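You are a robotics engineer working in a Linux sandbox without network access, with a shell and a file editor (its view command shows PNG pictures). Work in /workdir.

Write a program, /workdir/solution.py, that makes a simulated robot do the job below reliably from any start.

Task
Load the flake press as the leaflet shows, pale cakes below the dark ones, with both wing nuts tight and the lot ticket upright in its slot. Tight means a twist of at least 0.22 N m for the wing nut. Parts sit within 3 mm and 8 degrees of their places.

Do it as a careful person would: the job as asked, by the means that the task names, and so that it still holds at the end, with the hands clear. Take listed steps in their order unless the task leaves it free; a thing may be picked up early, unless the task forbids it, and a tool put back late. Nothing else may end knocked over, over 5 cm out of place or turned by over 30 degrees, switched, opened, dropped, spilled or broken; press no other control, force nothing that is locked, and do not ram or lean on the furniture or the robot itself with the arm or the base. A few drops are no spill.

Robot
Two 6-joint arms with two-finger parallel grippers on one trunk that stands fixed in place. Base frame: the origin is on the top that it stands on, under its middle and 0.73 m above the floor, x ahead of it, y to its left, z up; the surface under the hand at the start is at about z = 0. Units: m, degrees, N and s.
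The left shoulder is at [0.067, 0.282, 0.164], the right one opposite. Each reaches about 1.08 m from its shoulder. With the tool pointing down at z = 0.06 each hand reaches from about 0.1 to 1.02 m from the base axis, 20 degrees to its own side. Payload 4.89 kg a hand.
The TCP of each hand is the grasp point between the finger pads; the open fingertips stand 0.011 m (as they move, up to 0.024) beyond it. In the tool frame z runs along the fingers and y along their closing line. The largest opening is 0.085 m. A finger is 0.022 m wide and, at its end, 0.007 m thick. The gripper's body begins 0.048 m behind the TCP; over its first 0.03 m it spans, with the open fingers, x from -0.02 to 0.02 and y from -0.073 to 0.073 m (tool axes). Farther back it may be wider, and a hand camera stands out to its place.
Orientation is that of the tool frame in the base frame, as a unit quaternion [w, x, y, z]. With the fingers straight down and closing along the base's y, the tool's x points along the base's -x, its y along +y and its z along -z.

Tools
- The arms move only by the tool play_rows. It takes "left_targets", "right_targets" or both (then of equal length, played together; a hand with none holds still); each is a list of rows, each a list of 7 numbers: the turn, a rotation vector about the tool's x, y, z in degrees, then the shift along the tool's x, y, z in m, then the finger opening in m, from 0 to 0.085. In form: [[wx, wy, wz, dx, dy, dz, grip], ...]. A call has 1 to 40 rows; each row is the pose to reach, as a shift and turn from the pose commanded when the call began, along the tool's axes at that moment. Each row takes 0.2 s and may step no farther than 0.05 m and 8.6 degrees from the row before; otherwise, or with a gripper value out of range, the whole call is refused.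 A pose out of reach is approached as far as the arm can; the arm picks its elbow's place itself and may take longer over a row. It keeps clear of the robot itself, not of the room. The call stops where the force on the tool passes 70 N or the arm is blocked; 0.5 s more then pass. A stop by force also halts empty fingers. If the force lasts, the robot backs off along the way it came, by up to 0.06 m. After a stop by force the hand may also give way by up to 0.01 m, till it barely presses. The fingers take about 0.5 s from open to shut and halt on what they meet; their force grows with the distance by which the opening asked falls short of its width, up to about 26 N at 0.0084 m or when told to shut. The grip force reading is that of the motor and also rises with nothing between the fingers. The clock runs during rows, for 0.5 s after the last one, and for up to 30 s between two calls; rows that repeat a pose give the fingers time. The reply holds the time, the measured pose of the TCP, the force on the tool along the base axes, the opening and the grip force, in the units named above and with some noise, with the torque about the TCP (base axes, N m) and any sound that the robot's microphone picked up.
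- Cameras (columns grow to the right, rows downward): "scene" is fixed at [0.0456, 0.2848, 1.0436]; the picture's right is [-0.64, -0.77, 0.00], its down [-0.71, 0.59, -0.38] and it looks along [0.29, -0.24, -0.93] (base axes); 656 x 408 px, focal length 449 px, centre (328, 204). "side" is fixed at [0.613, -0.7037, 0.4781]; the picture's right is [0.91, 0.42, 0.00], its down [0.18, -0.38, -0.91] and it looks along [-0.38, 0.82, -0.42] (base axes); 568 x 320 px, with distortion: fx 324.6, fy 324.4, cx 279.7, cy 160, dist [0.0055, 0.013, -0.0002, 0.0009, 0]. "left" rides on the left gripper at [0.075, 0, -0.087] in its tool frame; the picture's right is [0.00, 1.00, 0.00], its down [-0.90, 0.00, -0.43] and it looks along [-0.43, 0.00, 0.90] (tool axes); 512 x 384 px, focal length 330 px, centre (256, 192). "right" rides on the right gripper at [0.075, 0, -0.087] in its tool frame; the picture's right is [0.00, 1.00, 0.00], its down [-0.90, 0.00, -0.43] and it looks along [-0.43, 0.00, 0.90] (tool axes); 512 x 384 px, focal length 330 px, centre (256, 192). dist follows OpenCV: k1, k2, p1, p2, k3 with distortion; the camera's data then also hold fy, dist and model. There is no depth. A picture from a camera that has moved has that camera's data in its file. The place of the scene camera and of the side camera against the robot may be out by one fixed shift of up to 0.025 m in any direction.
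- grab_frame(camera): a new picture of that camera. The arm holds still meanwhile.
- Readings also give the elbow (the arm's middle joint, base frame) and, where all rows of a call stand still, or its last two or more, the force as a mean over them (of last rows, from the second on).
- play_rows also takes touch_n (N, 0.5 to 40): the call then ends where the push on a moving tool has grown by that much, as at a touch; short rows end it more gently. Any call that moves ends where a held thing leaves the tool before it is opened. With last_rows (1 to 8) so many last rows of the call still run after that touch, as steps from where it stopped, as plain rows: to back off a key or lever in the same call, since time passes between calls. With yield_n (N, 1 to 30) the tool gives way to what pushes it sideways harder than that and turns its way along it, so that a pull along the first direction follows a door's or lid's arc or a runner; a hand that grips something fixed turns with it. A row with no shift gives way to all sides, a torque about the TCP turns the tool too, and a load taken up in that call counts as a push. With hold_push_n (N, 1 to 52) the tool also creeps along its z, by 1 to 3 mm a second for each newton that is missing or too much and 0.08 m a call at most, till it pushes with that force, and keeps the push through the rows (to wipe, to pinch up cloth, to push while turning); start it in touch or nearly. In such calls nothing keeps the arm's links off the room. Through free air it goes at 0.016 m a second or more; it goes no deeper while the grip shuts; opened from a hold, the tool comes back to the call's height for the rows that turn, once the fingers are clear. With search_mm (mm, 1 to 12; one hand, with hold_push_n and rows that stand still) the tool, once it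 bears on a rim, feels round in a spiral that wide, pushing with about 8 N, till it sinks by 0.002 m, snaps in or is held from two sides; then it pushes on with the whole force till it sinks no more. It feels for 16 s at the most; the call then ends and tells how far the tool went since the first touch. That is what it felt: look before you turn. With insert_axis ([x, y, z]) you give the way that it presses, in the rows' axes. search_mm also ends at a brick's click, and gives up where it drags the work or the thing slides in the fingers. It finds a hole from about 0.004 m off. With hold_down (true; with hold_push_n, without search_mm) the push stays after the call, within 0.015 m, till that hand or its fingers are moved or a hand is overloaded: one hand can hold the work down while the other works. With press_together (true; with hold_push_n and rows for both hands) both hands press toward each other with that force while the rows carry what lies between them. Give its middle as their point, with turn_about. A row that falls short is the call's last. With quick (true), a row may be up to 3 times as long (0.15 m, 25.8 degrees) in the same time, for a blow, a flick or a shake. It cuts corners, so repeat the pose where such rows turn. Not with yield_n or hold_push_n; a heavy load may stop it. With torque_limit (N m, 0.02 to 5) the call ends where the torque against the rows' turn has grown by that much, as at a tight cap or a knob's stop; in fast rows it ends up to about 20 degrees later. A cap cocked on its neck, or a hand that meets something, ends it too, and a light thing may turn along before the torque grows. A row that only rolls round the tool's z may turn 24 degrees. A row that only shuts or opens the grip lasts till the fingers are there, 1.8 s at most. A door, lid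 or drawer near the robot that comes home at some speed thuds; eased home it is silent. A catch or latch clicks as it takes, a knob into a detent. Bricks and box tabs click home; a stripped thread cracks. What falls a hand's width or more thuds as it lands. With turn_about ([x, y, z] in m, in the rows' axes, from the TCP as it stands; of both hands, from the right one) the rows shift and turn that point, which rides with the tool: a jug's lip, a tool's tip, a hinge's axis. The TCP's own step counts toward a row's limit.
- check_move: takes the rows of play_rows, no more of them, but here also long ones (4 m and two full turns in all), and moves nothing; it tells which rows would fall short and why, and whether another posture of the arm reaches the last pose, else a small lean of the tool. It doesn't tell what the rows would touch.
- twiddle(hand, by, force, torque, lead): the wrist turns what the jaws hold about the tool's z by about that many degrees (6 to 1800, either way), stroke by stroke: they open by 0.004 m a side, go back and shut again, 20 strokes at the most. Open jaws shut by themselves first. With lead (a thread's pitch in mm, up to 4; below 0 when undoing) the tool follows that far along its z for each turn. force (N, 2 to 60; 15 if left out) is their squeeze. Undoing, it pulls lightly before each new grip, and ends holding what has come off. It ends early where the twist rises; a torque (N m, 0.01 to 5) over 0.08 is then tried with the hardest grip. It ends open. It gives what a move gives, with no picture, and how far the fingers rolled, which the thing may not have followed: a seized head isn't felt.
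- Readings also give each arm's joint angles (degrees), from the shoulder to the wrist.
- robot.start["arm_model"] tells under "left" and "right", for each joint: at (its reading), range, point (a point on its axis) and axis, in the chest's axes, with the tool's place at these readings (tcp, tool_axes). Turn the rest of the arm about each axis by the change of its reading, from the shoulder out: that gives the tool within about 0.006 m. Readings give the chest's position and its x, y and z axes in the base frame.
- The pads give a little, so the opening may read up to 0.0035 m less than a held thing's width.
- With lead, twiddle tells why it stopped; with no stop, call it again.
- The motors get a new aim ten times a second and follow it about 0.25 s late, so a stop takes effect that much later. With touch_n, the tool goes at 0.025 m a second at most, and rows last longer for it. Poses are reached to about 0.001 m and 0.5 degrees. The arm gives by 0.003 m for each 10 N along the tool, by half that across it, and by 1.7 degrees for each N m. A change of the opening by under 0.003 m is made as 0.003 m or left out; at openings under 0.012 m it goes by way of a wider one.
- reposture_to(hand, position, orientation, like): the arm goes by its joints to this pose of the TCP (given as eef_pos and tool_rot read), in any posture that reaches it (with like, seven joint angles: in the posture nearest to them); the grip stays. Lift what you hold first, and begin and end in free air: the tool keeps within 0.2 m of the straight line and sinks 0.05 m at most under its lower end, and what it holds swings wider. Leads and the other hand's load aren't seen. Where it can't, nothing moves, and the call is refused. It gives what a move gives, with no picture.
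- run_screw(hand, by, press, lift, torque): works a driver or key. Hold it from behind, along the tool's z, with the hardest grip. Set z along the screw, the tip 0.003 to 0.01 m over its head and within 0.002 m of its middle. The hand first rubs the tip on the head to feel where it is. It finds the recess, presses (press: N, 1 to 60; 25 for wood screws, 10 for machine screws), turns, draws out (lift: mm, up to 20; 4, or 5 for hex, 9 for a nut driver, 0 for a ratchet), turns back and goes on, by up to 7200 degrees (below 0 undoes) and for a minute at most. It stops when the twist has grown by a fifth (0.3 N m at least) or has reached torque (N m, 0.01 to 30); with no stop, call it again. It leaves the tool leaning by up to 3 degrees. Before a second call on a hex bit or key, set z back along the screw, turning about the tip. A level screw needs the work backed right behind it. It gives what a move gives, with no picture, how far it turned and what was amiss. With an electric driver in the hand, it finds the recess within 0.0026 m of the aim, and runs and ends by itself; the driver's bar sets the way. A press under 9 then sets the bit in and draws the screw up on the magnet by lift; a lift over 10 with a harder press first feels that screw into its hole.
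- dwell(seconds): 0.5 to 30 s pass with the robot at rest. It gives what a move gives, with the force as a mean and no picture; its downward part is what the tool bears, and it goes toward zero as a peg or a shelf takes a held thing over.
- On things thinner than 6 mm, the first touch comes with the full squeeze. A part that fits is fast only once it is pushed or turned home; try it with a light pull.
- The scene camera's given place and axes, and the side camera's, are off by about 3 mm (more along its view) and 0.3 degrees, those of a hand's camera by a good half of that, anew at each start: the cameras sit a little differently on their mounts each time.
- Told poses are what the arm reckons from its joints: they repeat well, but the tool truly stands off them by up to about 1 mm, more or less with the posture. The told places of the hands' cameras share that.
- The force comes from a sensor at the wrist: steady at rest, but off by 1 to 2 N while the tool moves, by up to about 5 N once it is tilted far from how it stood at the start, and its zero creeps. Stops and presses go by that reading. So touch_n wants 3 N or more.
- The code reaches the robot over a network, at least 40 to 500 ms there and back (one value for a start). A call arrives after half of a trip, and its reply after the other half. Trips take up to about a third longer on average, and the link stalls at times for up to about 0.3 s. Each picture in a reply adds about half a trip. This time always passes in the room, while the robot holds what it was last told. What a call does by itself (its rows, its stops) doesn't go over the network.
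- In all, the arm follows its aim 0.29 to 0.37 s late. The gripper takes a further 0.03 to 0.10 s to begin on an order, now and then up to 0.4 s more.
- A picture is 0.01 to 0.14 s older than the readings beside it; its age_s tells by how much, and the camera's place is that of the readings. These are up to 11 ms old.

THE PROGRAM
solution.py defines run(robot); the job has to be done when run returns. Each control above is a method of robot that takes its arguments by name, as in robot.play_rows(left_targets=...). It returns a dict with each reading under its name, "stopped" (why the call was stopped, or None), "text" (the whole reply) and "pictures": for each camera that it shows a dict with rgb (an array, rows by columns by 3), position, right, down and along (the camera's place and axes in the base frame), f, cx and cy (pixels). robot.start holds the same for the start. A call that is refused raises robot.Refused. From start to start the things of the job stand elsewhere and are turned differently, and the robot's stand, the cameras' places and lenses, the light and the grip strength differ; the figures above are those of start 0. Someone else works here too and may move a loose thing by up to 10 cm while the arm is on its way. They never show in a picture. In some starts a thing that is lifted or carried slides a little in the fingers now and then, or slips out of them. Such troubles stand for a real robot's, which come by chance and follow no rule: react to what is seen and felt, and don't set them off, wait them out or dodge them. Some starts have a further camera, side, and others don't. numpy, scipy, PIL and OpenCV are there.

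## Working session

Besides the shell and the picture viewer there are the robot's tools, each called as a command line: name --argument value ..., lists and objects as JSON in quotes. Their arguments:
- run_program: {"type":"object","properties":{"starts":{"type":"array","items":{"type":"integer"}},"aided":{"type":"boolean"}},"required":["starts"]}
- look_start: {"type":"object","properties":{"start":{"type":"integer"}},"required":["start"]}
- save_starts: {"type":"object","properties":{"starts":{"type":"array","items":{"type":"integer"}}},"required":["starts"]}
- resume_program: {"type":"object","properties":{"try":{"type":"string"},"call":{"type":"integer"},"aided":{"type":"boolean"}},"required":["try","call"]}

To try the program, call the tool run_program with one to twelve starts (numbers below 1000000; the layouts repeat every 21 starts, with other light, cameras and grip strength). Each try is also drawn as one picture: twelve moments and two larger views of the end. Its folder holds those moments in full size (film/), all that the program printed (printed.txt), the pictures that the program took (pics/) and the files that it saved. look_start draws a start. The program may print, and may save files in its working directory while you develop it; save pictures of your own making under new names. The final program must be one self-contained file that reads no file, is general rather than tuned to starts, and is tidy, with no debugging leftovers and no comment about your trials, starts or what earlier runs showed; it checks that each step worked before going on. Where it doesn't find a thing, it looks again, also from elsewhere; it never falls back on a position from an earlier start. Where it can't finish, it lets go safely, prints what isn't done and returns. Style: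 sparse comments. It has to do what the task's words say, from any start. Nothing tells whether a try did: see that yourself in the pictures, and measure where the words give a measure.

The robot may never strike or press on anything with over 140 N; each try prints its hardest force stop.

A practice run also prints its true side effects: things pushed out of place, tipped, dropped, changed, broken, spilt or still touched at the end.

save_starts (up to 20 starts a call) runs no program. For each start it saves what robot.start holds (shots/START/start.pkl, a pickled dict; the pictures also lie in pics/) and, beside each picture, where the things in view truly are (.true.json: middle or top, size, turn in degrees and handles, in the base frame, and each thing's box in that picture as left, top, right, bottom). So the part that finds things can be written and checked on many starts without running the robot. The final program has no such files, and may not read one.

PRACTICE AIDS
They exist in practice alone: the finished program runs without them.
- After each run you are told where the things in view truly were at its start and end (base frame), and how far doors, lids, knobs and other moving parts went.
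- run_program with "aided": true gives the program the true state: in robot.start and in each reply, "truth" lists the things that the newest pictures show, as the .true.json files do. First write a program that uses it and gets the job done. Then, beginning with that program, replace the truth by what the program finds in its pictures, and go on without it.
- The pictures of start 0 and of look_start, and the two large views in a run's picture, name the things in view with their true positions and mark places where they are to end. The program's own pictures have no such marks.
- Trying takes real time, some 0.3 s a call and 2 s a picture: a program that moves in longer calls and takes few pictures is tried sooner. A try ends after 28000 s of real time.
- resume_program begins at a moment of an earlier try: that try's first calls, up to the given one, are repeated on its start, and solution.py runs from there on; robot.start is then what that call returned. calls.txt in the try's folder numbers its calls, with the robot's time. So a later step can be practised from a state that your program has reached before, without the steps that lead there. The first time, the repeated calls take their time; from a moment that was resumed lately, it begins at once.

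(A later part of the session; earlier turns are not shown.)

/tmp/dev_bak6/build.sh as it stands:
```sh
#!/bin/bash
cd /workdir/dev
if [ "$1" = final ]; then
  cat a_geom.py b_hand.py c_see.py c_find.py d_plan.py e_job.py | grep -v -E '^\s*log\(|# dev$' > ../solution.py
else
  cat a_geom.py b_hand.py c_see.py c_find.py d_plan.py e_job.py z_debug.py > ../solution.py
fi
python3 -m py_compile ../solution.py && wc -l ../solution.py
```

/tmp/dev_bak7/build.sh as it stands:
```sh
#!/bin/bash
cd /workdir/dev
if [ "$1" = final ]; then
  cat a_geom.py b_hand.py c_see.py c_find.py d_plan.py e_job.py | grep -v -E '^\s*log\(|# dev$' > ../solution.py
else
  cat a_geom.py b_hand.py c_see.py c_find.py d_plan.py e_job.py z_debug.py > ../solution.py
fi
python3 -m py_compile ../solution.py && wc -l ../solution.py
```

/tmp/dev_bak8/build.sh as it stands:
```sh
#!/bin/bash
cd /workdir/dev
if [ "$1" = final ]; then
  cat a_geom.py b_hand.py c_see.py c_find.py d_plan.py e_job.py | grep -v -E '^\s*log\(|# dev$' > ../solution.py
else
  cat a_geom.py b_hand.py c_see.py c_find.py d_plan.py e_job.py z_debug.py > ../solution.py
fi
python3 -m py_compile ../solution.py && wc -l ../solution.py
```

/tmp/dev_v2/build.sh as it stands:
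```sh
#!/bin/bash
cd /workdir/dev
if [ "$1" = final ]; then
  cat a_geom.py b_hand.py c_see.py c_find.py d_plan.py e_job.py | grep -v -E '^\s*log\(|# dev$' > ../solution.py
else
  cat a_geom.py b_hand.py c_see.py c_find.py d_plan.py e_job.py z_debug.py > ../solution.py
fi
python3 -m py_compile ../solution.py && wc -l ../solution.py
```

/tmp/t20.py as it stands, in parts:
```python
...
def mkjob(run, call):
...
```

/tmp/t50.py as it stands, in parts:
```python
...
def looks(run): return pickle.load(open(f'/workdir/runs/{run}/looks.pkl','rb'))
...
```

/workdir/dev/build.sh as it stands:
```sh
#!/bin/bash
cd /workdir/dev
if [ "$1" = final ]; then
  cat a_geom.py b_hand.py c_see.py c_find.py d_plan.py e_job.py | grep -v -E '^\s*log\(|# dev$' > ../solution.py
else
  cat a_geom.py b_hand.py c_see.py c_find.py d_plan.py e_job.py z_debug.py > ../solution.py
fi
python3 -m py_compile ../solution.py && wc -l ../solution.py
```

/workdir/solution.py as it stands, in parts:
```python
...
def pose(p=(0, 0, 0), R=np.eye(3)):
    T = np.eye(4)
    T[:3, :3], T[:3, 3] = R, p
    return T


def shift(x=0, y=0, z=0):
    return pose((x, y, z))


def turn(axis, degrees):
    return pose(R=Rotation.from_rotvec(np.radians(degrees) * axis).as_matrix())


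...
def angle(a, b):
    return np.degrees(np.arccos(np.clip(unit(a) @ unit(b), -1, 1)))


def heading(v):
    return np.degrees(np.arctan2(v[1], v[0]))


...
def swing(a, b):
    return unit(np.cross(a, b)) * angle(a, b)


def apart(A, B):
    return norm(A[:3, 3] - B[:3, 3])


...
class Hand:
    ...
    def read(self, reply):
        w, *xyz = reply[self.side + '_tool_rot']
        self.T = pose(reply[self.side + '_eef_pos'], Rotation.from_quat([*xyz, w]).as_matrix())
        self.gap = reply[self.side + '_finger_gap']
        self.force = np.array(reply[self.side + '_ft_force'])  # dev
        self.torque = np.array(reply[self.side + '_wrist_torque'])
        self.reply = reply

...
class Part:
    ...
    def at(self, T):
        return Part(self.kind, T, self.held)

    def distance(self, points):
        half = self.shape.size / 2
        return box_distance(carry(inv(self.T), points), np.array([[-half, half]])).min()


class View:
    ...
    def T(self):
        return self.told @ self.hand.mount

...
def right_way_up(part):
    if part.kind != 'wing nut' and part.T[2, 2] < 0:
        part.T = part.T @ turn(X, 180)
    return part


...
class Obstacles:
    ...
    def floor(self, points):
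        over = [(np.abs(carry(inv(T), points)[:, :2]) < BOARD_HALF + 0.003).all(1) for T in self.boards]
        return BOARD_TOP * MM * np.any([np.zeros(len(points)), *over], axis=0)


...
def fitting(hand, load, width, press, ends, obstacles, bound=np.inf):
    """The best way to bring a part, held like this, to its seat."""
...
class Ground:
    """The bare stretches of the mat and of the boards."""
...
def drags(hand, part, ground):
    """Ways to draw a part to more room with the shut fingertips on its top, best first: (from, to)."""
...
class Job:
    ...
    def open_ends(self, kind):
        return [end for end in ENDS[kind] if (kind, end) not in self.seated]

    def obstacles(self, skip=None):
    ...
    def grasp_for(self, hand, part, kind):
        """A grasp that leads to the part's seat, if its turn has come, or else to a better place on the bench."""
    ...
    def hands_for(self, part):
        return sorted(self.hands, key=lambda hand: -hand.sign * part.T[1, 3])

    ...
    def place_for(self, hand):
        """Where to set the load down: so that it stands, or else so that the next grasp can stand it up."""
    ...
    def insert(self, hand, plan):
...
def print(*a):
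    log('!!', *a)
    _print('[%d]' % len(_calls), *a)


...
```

resume_program --try "057_start500013" --call 355

```text
start 500013: the program ran to its end; ended at 780 s after 91 calls; force stops 0; side effects: none; picture: runs/059_start500013/film.png
truly, at the start (base frame, m): press bed middle [0.275, -0.016, 0.065], turned 157.0 degrees; pale leaf cake middle [0.205, 0.318, 0.019], turned -15.0 degrees; dark leaf cake middle [0.315, 0.3, 0.019], turned -95.0 degrees; parting plate middle [0.312, -0.185, 0.023], turned -90.0 degrees; follower block middle [0.397, 0.3, 0.025], turned -90.0 degrees; die spring middle [0.326, 0.152, 0.024], turned 75.0 degrees; pale leaf cake middle [0.202, 0.164, 0.019], turned 135.0 degrees; dark leaf cake middle [0.315, 0.215, 0.019], turned -85.0 degrees; parting plate middle [0.312, -0.27, 0.023], turned -90.0 degrees; follower block middle [0.397, 0.215, 0.025], turned -90.0 degrees; die spring middle [0.217, 0.231, 0.024], turned 151.0 degrees; yoke bar middle [0.4, -0.25, 0.017], turned -90.0 degrees; lot ticket middle [0.315, -0.335, 0.036], turned 180.0 degrees; wing nut middle [0.233, -0.19, 0.022], turned 90.0 degrees; wing nut middle [0.237, -0.322, 0.022], turned -39.0 degrees; flake press leaflet middle [0.594, 0.049, 0.133], turned -85.0 degrees
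truly, at the end (base frame, m): press bed middle [0.275, -0.016, 0.065], turned 157.0 degrees; pale leaf cake middle [0.241, -0.002, 0.026], turned -23.0 degrees; dark leaf cake middle [0.309, -0.031, 0.047], turned -113.0 degrees; parting plate middle [0.242, -0.003, 0.036], turned -113.0 degrees; follower block middle [0.309, -0.031, 0.069], turned -113.0 degrees; die spring middle [0.326, 0.152, 0.024], turned 75.0 degrees; pale leaf cake middle [0.308, -0.031, 0.026], turned -23.0 degrees; dark leaf cake middle [0.242, -0.003, 0.047], turned -113.0 degrees; parting plate middle [0.309, -0.031, 0.036], turned 157.0 degrees; follower block middle [0.242, -0.003, 0.069], turned -113.0 degrees; die spring middle [0.217, 0.231, 0.024], turned 151.0 degrees; yoke bar middle [0.274, -0.017, 0.089], turned 157.0 degrees; lot ticket middle [0.315, -0.335, 0.036], turned 180.0 degrees; wing nut middle [0.233, -0.19, 0.022], turned 90.0 degrees; wing nut middle [0.237, -0.322, 0.022], turned -39.0 degrees; filter flannel middle [0.425, -0.503, 0.02], its own corners [[0.413, -0.508, 0.001], [0.348, -0.59, 0.01], [0.378, -0.591, 0.041], [0.547, -0.441, 0.001]], 26% lying open
[91] Not done: 2 x die spring not in place, 2 x wing nut not in place, 1 x lot ticket not in place, wing nuts not tight
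```

```bash
cd /workdir; cut -c1-200 runs/059_start500013/log.txt | tail -n +5 | head -50
```

```text
[35] == yoke bar None
[44]   inspect 3 (<[398.3, -257.0, 25.0] yaw 96.6 tilt 90.0> 0.6787)
[44]   grasp 11.78 <[396.2, -239.1, 52.5] yaw 96.6 tilt 180.0> 0.012
[48]   pre-grasp [-0.2, 0.2, 0.0] 0.03015 0.7272
[52]   gripped 0.0119 31.5 [0.1, 0.3, 0.3]
[53] == yoke bar yoke bar
[53]   staging 10.87 <[479.0, -273.0, 14.9] yaw 93.0 tilt 54.0> <[461.8, -255.5, 37.3] yaw 93.0 tilt 144.0>
[56]   hold [-0.0, -0.5, 0.1] [-0.1, 0.0, 0.0] (1.497 1.563) 0.9883
[58]   down [-0.5, 0.6, 0.7]
[60] == yoke bar None
[69]   inspect 3 (<[468.6, -273.3, 6.0] yaw 92.3 tilt 0.0> 0.9114)
[69]   grasp 4.561 <[469.4, -291.3, 25.9] yaw -87.7 tilt 180.0> 0.028
[73]   pre-grasp [0.1, 0.5, -0.0] 0.04365 0.8552
[79]   gripped 0.0279 31.7 [0.3, -0.1, 0.4]
[80] == yoke bar yoke bar
[83]   press check 0.5955
[83]   hold [0.0, 0.6, 0.1] [-0.6, 0.0, 0.3] (1.636 1.649) 2.438
[86]   lowered 0.02059 48 [-0.1, -0.2, -1.2] [-0.6, 0.5]
[89]   seated? yoke bar 0 [-0.8, -0.5, -0.1] 0.1385 0.849
[91] !! Not done: 2 x die spring not in place, 2 x wing nut not in place, 1 x lot ticket not in place, wing nuts not tight
```

```bash
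cd /workdir; python3 - <<'E'
import os,cv2,numpy as np
d='runs/057_start500014/pics/'
fs=sorted([f for f in os.listdir(d) if f.endswith('.png')],key=lambda f:int(f.split('_')[0]))
fs=[f for f in fs if 25<=int(f.split('_')[0])<=175]
ims=[]
for f in fs[:35]:
    im=cv2.resize(cv2.imread(d+f),(224,168)); cv2.putText(im,f[:-4],(2,14),0,0.45,(0,255,255),1); ims.append(im)
while len(ims)%7: ims.append(ims[0]*0)
cv2.imwrite('/tmp/m.png',np.vstack([np.hstack(ims[i:i+7]) for i in range(0,len(ims),7)]))
E
```

```text
(no output)
```

View /tmp/m.png

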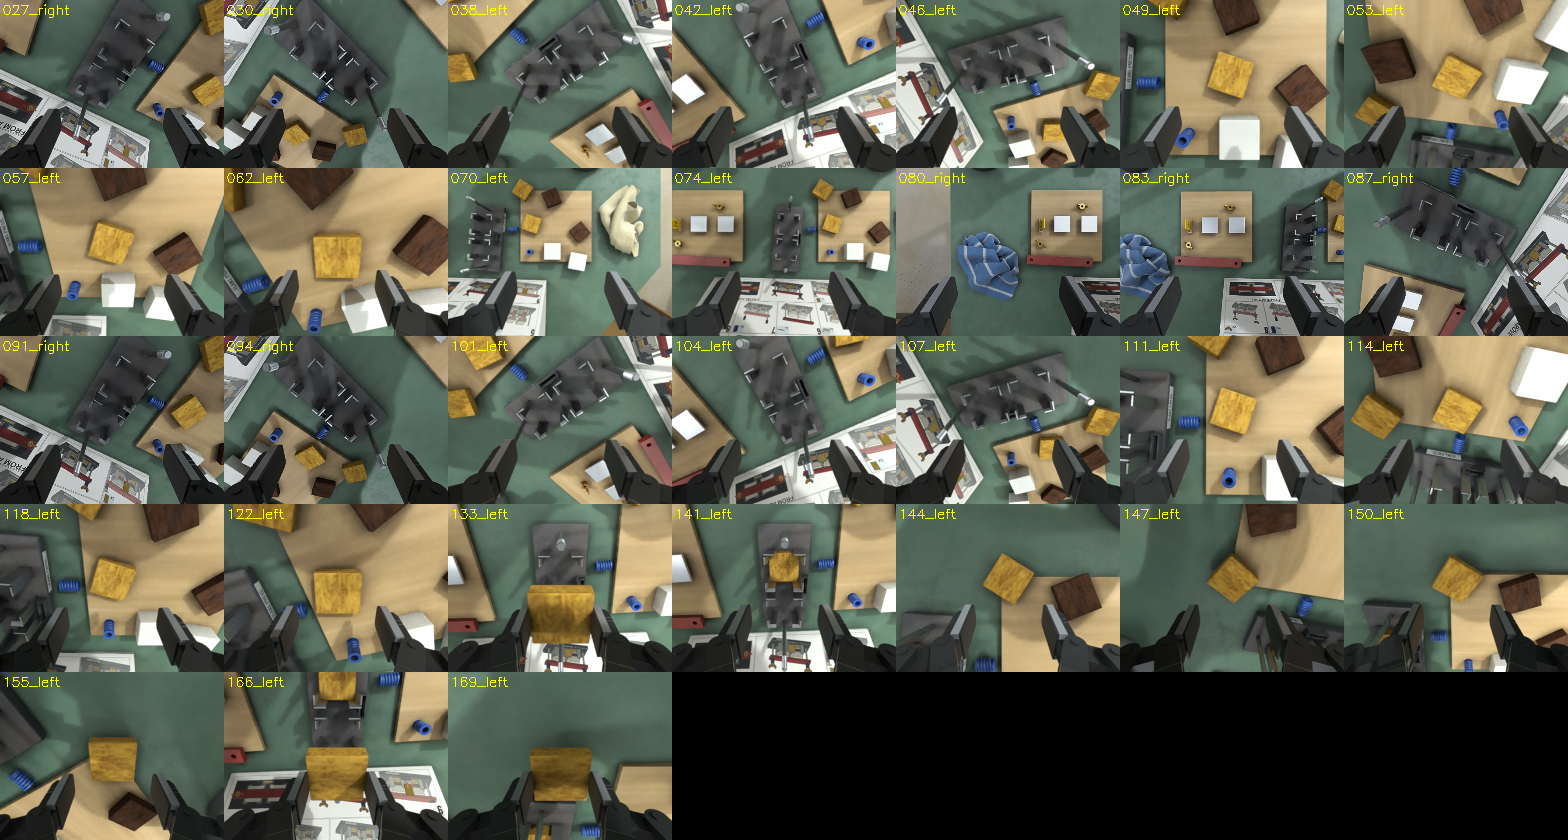

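```bash
cd /workdir/dev; ./build.sh final; cd ..; diff /tmp/final_v2.py solution.py; cp solution.py /tmp/final_v3.py; grep -n -E "log\(|# dev|open\(|pickle" solution.py; python3 -m pyflakes solution.py 2>/dev/null; awk 'length>135' solution.py | wc -l
```

```text
1672 ../solution.py
457a458,461
>     def on_edge(self):
>         return self.kind == 'yoke bar' and abs(self.T[2, 2]) < 0.5
> 
>     @property
974c978,980
<         if not part.upright:
---
>         if part.on_edge:
>             depths = [-0.003]  # leaves room under the fingers for leaning it over
>         elif not part.upright:
1058a1065,1070
>     def strips(self, places):
>         """For a bar that is centred on each of these places: the room beside its middle line at the best yaw, and that yaw."""
>         lines = [np.linspace(-0.09, 0.09, 13)[:, None, None] * turn(Z, yaw)[:2, 0] + places for yaw in range(0, 180, 3)]
>         clear = np.array([self.clear[self.cells(line.reshape(-1, 2))].reshape(len(line), -1).min(0) for line in lines])
>         return clear.max(0), 3 * clear.argmax(0)
> 
1060,1063c1072,1075
<         """Roomy places near the part, where this hand can reach straight down."""
<         places = CHART[::3, ::3].reshape(-1, 2)
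<         clear = self.clear[::3, ::3].ravel()
<         worth = np.minimum(clear, 0.06 + 0.03 * (part.kind == 'yoke bar')) - 0.1 * norm(places - part.T[:2, 3], axis=1)
---
>         """Roomy places near the part, where this hand can reach straight down, each with the yaws to try there."""
>         places, is_bar = CHART[::3, ::3].reshape(-1, 2), part.kind == 'yoke bar'
>         clear, along = self.strips(places) if is_bar else (self.clear[::3, ::3].ravel(), None)
>         worth = np.minimum(clear, 0.06) - 0.1 * norm(places - part.T[:2, 3], axis=1)
1066c1078
<             if clear[i] < np.sort(part.shape.size)[1] / 2 + 0.012 or any(norm(places[i] - p[:2]) < 0.04 for p in spots):
---
>             if clear[i] < np.sort(part.shape.size)[1] / 2 + 0.012 or any(norm(places[i] - p[:2]) < 0.04 for p, _ in spots):
1071,1072c1083,1086
<             if all(hand.room(pointing(spot + 0.026 * Z, yaw), self.obstacles, 0.06) > 0.003 for yaw in (-90, -45, 0, 45, 90)):
<                 spots.append(spot)
---
>             yaws = (along[i] - 180, along[i]) if is_bar else (-90, -45, 0, 45, 90)
>             reached = (hand.room(pointing(spot + 0.026 * Z, yaw), self.obstacles, 0.06) > 0.003 for yaw in yaws)
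>             if any(reached) if is_bar else all(reached):
>                 spots.append((spot, yaws if is_bar else range(-180, 180, 30)))
1081,1082c1095,1098
<     x, _, z = load.T[:3, :3].T
<     others = {'wing nut': [], 'lot ticket': [(100, x, 0), (100, -x, 0)]}.get(load.kind, [(0, -z, tips_back)])
---
>     x, y, z = load.T[:3, :3].T
>     others = {'wing nut': [], 'lot ticket': [(100, x, 0, 0), (100, -x, 0, 0)]}.get(load.kind, [(0, -z, tips_back, 0)])
>     if load.kind == 'yoke bar':  # taken on its edge, it is leant sideways until it falls flat
>         others += [(10, up, 0, lean) for up in (y, -y) for lean in (36, -36)]
1084c1100
<     for price, up, slack in [(0, z, tips_back), *others, (AS_IT_LAY, was_up, 0)]:
---
>     for price, up, slack, lean in [(0, z, tips_back, 0), *others, (AS_IT_LAY, was_up, 0, 0)]:
1089,1091c1105,1107
<                 ways += [(cost + rank + 0.01 * abs(yaw) + 30 * brushing, spot, yaw, pitch, brushing)
<                          for rank, spot in enumerate(spots) for yaw in range(-180, 180, 30) for brushing in (False, True)]
<     for cost, spot, yaw, pitch, brushing in sorted(ways, key=lambda way: way[0]):
---
>                 ways += [(cost + rank + 0.01 * abs(yaw) + 30 * brushing, spot, yaw, pitch, lean, brushing)
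>                          for rank, (spot, yaws) in enumerate(spots) for yaw in yaws for brushing in (False, True)]
>     for cost, spot, yaw, pitch, lean, brushing in sorted(ways, key=lambda way: way[0]):
1094c1110
<         R = pose(R=(pointing((0, 0, 0), yaw, pitch) @ load.T)[:3, :3])
---
>         R = pose(R=(pointing((0, 0, 0), yaw) @ turn(X, lean) @ turn(Y, pitch) @ load.T)[:3, :3])
491:        light = np.log(self.rgb + 4)
0
```

```bash
cd /workdir; cp /tmp/final_v3.py /tmp/keep.py; cat /tmp/t50.py | head -20; cd dev; ./build.sh >/dev/null; cd ..; cat > /tmp/t62.py <<'E'
import sys; sys.path.insert(0,'/tmp')
from t50 import *
import glob,time,os
rng=np.random.default_rng(int(sys.argv[2]))
POSES={'flat':np.eye(4),'flip':turn(X,180),'x90':turn(X,90),'x-90':turn(X,-90),'y90':turn(Y,90)}
CASES=[('pale cake','x90'),('dark cake','x90'),('parting plate','flat'),('follower block','x90'),('yoke bar','x90'),('yoke bar','flat'),('die spring','x90'),('wing nut','flip'),('wing nut','x90'),('lot ticket','x90'),('lot ticket','x-90'),('lot ticket','y90'),('lot ticket','flip')]
def snap(p,job):
    A=p.T[:3,:3]
    if p.kind=='yoke bar' and abs(A[2,2])>0.4: up=A[:,2]*np.sign(A[2,2])
    elif p.kind=='wing nut' and A[2,2]>0.69: up=A[:,2]
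    else: up=max((s*a for a in A.T for s in (1,-1)),key=lambda a:a[2])
    R=Rotation.from_rotvec(np.radians(swing(up,Z))).as_matrix() if angle(up,Z)>0.01 else np.eye(3)
    q=Part(p.kind,pose(p.T[:3,3],R@A)); q.T=shift(z=job.obstacles().floor(q.T[None,:3,3])[0]-q.foot)@q.T
    return right_way_up(q)
for run in sys.argv[1].split(','):
    L=looks(run); job,_=mkjob(run,30)
    for kind,name in CASES:
        l=[l for l in L if l['tag']=='fetch' and l['part'][0]==kind and 'bare' in l][0]
        job.leaflet=l['leaflet']; out=[]
        for rep in range(2):
            job.press=Part('press',l['press']); job.seated=dict(l['seated']); job.stands=l['stands']; job.boards=l['boards']; job.bare=l['bare']
            job.loose=[Part(*p) for p in l['loose']]
            old=min(job.loose,key=lambda p:apart(p.T,l['part'][1])); job.loose.remove(old)
            ob=job.obstacles()
            for _ in range(2000):
                t=rng.uniform(0,0.7); c=old.T[:3,3]*(1-t)+job.press.T[:3,3]*t+rng.uniform(-1,1,3)*0.04
                part=Part(kind,pose(c)@turn(Z,rng.uniform(0,360))@POSES[name]); fl=ob.floor(part.skin)
                part.T=shift(z=fl.max()-part.foot)@part.T
                if part.distance(ob.points)>0.004 and (fl==fl.max()).mean()>0.7: break
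            part=right_way_up(part); chain=''
            for step in range(5):
                job.loose.append(part)
                for hand in job.hands_for(part):
                    gr=job.grasp_for(hand,part,kind)
                    if gr: break
                if not gr:
                    g=Ground(job.bare,job.obstacles(part)); w=next((w for h in job.hands_for(part) for w in drags(h,part,g)),None)
                    job.loose.remove(part)
                    if not w or part.slotted: chain+='X'; break
                    chain+='d'; part=snap(part.at(w[1]@inv(w[0])@part.T),job); continue
                job.loose.remove(part)
                load=Part(kind,inv(gr.T)@part.T,True)
                if fitting(hand,load,gr.width,job.press.T,job.open_ends(kind),job.obstacles()): chain+='OK'; break
                hand.load,hand.width,hand.taken_at,hand.T=load,gr.width,part.T,shift(z=0.03)@gr.T
                plan=job.place_for(hand); hand.load=None
                chain+='s' if plan.cost<200 else 'a'; part=snap(Part(kind,plan.goal),job)
            out.append(chain)
        print(run[-4:],kind,name,out,flush=True)
E
(timeout 570 python3 /tmp/t62.py 053_start4200,053_start4206 1 > /tmp/o1 2>&1 &  timeout 570 python3 /tmp/t62.py 053_start4213,053_start4217 2 > /tmp/o2 2>&1; wait); cp /tmp/final_v3.py solution.py; cat /tmp/o1 /tmp/o2 | sort -k2,4 -s
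```

```text
import sys; sys.path.insert(0,'/tmp')
from t20 import *
import cv2
def mkview(job,l):
    hand=job.hands[l['side']=='right']
    class H: pass
    h=H(); h.T=l['T']; h.gap=l['gap']; h.mount=l['mount']; h.cast=l['cast']; h.load=l['load'] and Part(*l['load'],True)
    pic=dict(l['pic'],rgb=cv2.imdecode(l['pic']['rgb'],1))
    return View(pic,h)
def looks(run): return pickle.load(open(f'/workdir/runs/{run}/looks.pkl','rb'))
def draw(view,parts,others=(),centre=None,half=90,zoom=2,tint=None):
    im=view.rgb.astype(np.uint8)[...,::-1].copy() if tint is None else cv2.cvtColor((view.tint(tint)*255).astype(np.uint8),cv2.COLOR_GRAY2BGR)
    im=cv2.resize(im,None,fx=zoom,fy=zoom)
    for p,c in zip(parts,((0,0,255),(0,255,0),(255,0,0))):
        for q in contour(p,view,others,True)[1]: cv2.circle(im,tuple(((q+.5)*zoom).astype(int).tolist()),1,c,-1)
    c=(view.project(parts[0].T[:3,3] if centre is None else centre)*zoom).astype(int)
    im=np.pad(im,((half*zoom,)*2,(half*zoom,)*2,(0,0)))
    c=c.clip(0,np.array(im.shape[1::-1])-2*half*zoom)
    return im[c[1]:c[1]+2*half*zoom,c[0]:c[0]+2*half*zoom]
if __name__=='__main__':
4200 dark cake x90 ['sOK', 'sOK']
4206 dark cake x90 ['sOK', 'sOK']
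4213 dark cake x90 ['sOK', 'sOK']
4217 dark cake x90 ['asOK', 'sOK']
4200 die spring x90 ['asOK', 'sOK']
4206 die spring x90 ['sOK', 'sOK']
4213 die spring x90 ['sOK', 'sOK']
4217 die spring x90 ['sOK', 'sOK']
4200 follower block x90 ['sOK', 'sOK']
4206 follower block x90 ['sOK', 'sOK']
4213 follower block x90 ['sOK', 'sOK']
4217 follower block x90 ['sOK', 'sOK']
4200 lot ticket flip ['OK', 'OK']
4206 lot ticket flip ['sOK', 'OK']
4213 lot ticket flip ['OK', 'OK']
4217 lot ticket flip ['OK', 'OK']
4200 lot ticket x-90 ['sOK', 'sssOK']
4206 lot ticket x-90 ['sssOK', 'sssOK']
4213 lot ticket x-90 ['ssOK', 'sssOK']
4217 lot ticket x-90 ['sOK', 'asOK']
4200 lot ticket x90 ['sOK', 'ssOK']
4206 lot ticket x90 ['ssOK', 'dsOK']
4213 lot ticket x90 ['sOK', 'ssOK']
4217 lot ticket x90 ['sOK', 'sssOK']
4200 lot ticket y90 ['ssOK', 'ssOK']
4206 lot ticket y90 ['sOK', 'sssOK']
4213 lot ticket y90 ['ssOK', 'sssOK']
4217 lot ticket y90 ['sssOK', 'sOK']
4200 pale cake x90 ['sOK', 'sOK']
4206 pale cake x90 ['aasOK', 'sOK']
4213 pale cake x90 ['sOK', 'sOK']
4217 pale cake x90 ['asOK', 'sOK']
4200 parting plate flat ['OK', 'sOK']
4206 parting plate flat ['X', 'sOK']
4213 parting plate flat ['OK', 'OK']
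4217 parting plate flat ['OK', 'sOK']
4200 wing nut flip ['ddddd', 'ddddd']
4206 wing nut flip ['ddddd', 'ddddd']
4213 wing nut flip ['ddddd', 'ddddd']
4217 wing nut flip ['ddddd', 'ddddd']
4200 wing nut x90 ['dsOK', 'sOK']
4206 wing nut x90 ['sOK', 'sOK']
4213 wing nut x90 ['sOK', 'sOK']
4217 wing nut x90 ['sOK', 'sOK']
4200 yoke bar flat ['OK', 'OK']
4206 yoke bar flat ['OK', 'OK']
4213 yoke bar flat ['OK', 'OK']
4217 yoke bar flat ['OK', 'OK']
4200 yoke bar x90 ['sOK', 'sOK']
4206 yoke bar x90 ['sOK', 'sOK']
4213 yoke bar x90 ['sOK', 'sOK']
4217 yoke bar x90 ['sOK', 'sOK']
```

```bash
cd /workdir; cd dev; ./build.sh >/dev/null; cd ..; python3 - <<'E'
s=open('/tmp/t62.py').read()
s=s.replace("def snap","CASES=[('parting plate','flat'),('pale cake','flat'),('follower block','flat'),('die spring','x90'),('lot ticket','x90'),('wing nut','x90')]\ndef snap")
s=s.replace("range(2):","range(12 if 'plate' in kind else 5):").replace("t=rng.uniform(0,0.7)","t=rng.uniform(0.2,1)")
s=s.replace("            part=right_way_up(part); chain=''","            part=right_way_up(part); chain=''; P0=inv(job.press.T)@part.T; p0=part.T[:3,3]")
s=s.replace("            out.append(chain)","            out.append(chain if chain.endswith('OK') else chain+' press %s yaw %d world %s'%((P0[:3,3]*1000).round(),heading(P0[:3,0]),(p0*1000).round()))")
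open('/tmp/t63.py','w').write(s)
E
(timeout 560 python3 /tmp/t63.py 053_start4200,053_start4206,053_start4208 1 > /tmp/o1 2>&1 &  timeout 560 python3 /tmp/t63.py 053_start4213,053_start4217,053_start4201 2 > /tmp/o2 2>&1; wait); cp /tmp/final_v3.py solution.py; cat /tmp/o1 /tmp/o2 | sort -k2,4 -s | tr -d "',"
```

```text
4200 die spring x90 [sOK sOK sOK asOK dsOK]
4206 die spring x90 [asOK sOK asOK sOK sOK]
4208 die spring x90 [sOK sOK sOK sOK sOK]
4213 die spring x90 [sOK sOK asOK sOK sOK]
4217 die spring x90 [sOK sOK asOK sOK sOK]
4200 follower block flat [OK OK OK OK OK]
4206 follower block flat [OK OK OK OK OK]
4208 follower block flat [OK OK OK OK OK]
4213 follower block flat [OK OK OK OK OK]
4217 follower block flat [OK OK OK OK OK]
4201 follower block flat [OK OK OK OK OK]
4200 lot ticket x90 [sOK sOK ssOK sssOK sOK]
4206 lot ticket x90 [X press [247. -23.  13.] yaw -70 world [ 316. -310.   13.] dsOK ssOK asOK sssOK]
4208 lot ticket x90 [sOK dsOK sOK sOK ssOK]
4213 lot ticket x90 [asOK ssOK ssOK sOK ssOK]
4217 lot ticket x90 [sOK asssOK asOK sOK sOK]
4200 pale cake flat [OK OK OK OK OK]
4206 pale cake flat [OK OK OK sOK sOK]
4208 pale cake flat [OK OK OK sOK OK]
4213 pale cake flat [OK OK OK OK OK]
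4217 pale cake flat [OK OK OK OK OK]
4201 pale cake flat [OK OK OK OK OK]
4200 parting plate flat [OK sOK OK OK dsOK OK OK OK OK OK OK OK]
4206 parting plate flat [X press [175. -23.  13.] yaw -32 world [ 315. -239.   14.] OK ddddd press [170.   5.  13.] yaw -59 world [ 343. -233.   14.] X press [164. -15.  13.] yaw -91 world [ 323. -228.   14.] X press [142.   9.  13.] yaw 72 world [ 347. -206.   14.] X press [180.  -9.  13.] yaw 9 world [ 330. -244.   13.] OK X press [196. -48.  13.] yaw 81 world [ 290. -260.   13.] X press [166. -18.  13.] yaw -8 world [ 320. -230.   14.] X press [169. -41.  13.] yaw 104 world [ 297. -233.   13.] X press [201. -16.  13.] yaw 45 world [ 322. -265.   13.] sOK]
4208 parting plate flat [sOK OK OK OK OK OK OK OK OK dOK dsOK OK]
4213 parting plate flat [OK sOK OK OK sOK OK OK OK OK OK OK OK]
4217 parting plate flat [X press [-83. 174.  14.] yaw 32 world [ 338. -201.   13.] OK X press [-24. 156.  14.] yaw 18 world [ 284. -171.   13.] X press [-64. 179.  14.] yaw -59 world [ 318. -201.   13.] X press [-57. 187.  14.] yaw 155 world [ 310. -208.   13.] X press [-67. 167.  14.] yaw 176 world [ 324. -191.   14.] OK OK X press [-43. 153.  14.] yaw -21 world [ 303. -172.   13.] sOK X press [-32. 164.  14.] yaw 44 world [ 290. -180.   13.] X press [-57. 189.  14.] yaw -173 world [ 309. -209.   13.]]
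4201 parting plate flat [X press [  39. -145.   14.] yaw 120 world [ 319. -176.   13.] sOK sOK sOK sOK X press [   8. -169.   14.] yaw 81 world [ 282. -193.   13.] dOK OK X press [  38. -162.   14.] yaw 0 world [ 313. -193.   14.] OK sOK OK]
4200 wing nut x90 [sOK sOK sOK sOK dsOK]
4206 wing nut x90 [sOK sOK sOK sOK sOK]
4208 wing nut x90 [dddsOK dsOK sOK sOK sOK]
4213 wing nut x90 [asOK sOK dsOK sOK ddsOK]
4217 wing nut x90 [sOK sOK dsOK dsOK sOK]
```

```bash
cd /workdir; cd dev; ./build.sh >/dev/null; cd ..; python3 - <<'E'
s=open('/tmp/t63.py').read()
s=s.replace("CASES=[('parting plate','flat'),('pale cake','flat'),('follower block','flat'),('die spring','x90'),('lot ticket','x90'),('wing nut','x90')]","CASES=[('parting plate','flat')]")
s=s.replace("if part.distance(ob.points)>0.004 and","if part.distance(ob.points)>0.002 and part.distance(np.vstack(job.stands)*(1,1,0)+part.T[2,3]*Z)>0.001 and")
s=s.replace("t=rng.uniform(0.2,1)","t=rng.uniform(0,0.8)").replace("range(12 if","range(20 if")
open('/tmp/t64.py','w').write(s)
E
(timeout 560 python3 /tmp/t64.py 053_start4200,053_start4206,053_start4208 1 > /tmp/o1 2>&1 &  timeout 560 python3 /tmp/t64.py 053_start4213,053_start4217,053_start4201 2 > /tmp/o2 2>&1; wait); cp /tmp/final_v3.py solution.py; cat /tmp/o1 /tmp/o2 | sort -k2,4 -s | tr -d "',"
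```

```text
4200 parting plate flat [OK sOK dOK OK dOK sOK OK sOK dsOK OK OK OK OK OK OK OK OK sOK sOK OK]
4206 parting plate flat [OK OK OK OK OK sOK OK sOK sOK dsOK sOK OK dOK OK OK OK sOK OK OK ddddd press [288.   6.  13.] yaw 145 world [ 345. -352.   14.]]
4208 parting plate flat [OK OK OK OK OK dsOK sOK OK OK OK OK OK sOK sOK OK OK OK OK OK sOK]
4213 parting plate flat [OK OK OK OK OK OK OK sOK OK sOK OK sOK dOK dsOK OK OK sOK dOK sOK OK]
4217 parting plate flat [OK OK OK sOK OK OK sOK OK OK OK OK dOK OK OK OK OK OK OK OK OK]
4201 parting plate flat [OK dOK sOK OK OK OK OK sOK OK OK OK OK OK OK sOK OK sOK OK OK OK]
```

```bash
cd /workdir; cmp solution.py /tmp/final_v3.py && echo final in place
```

```text
final in place
```

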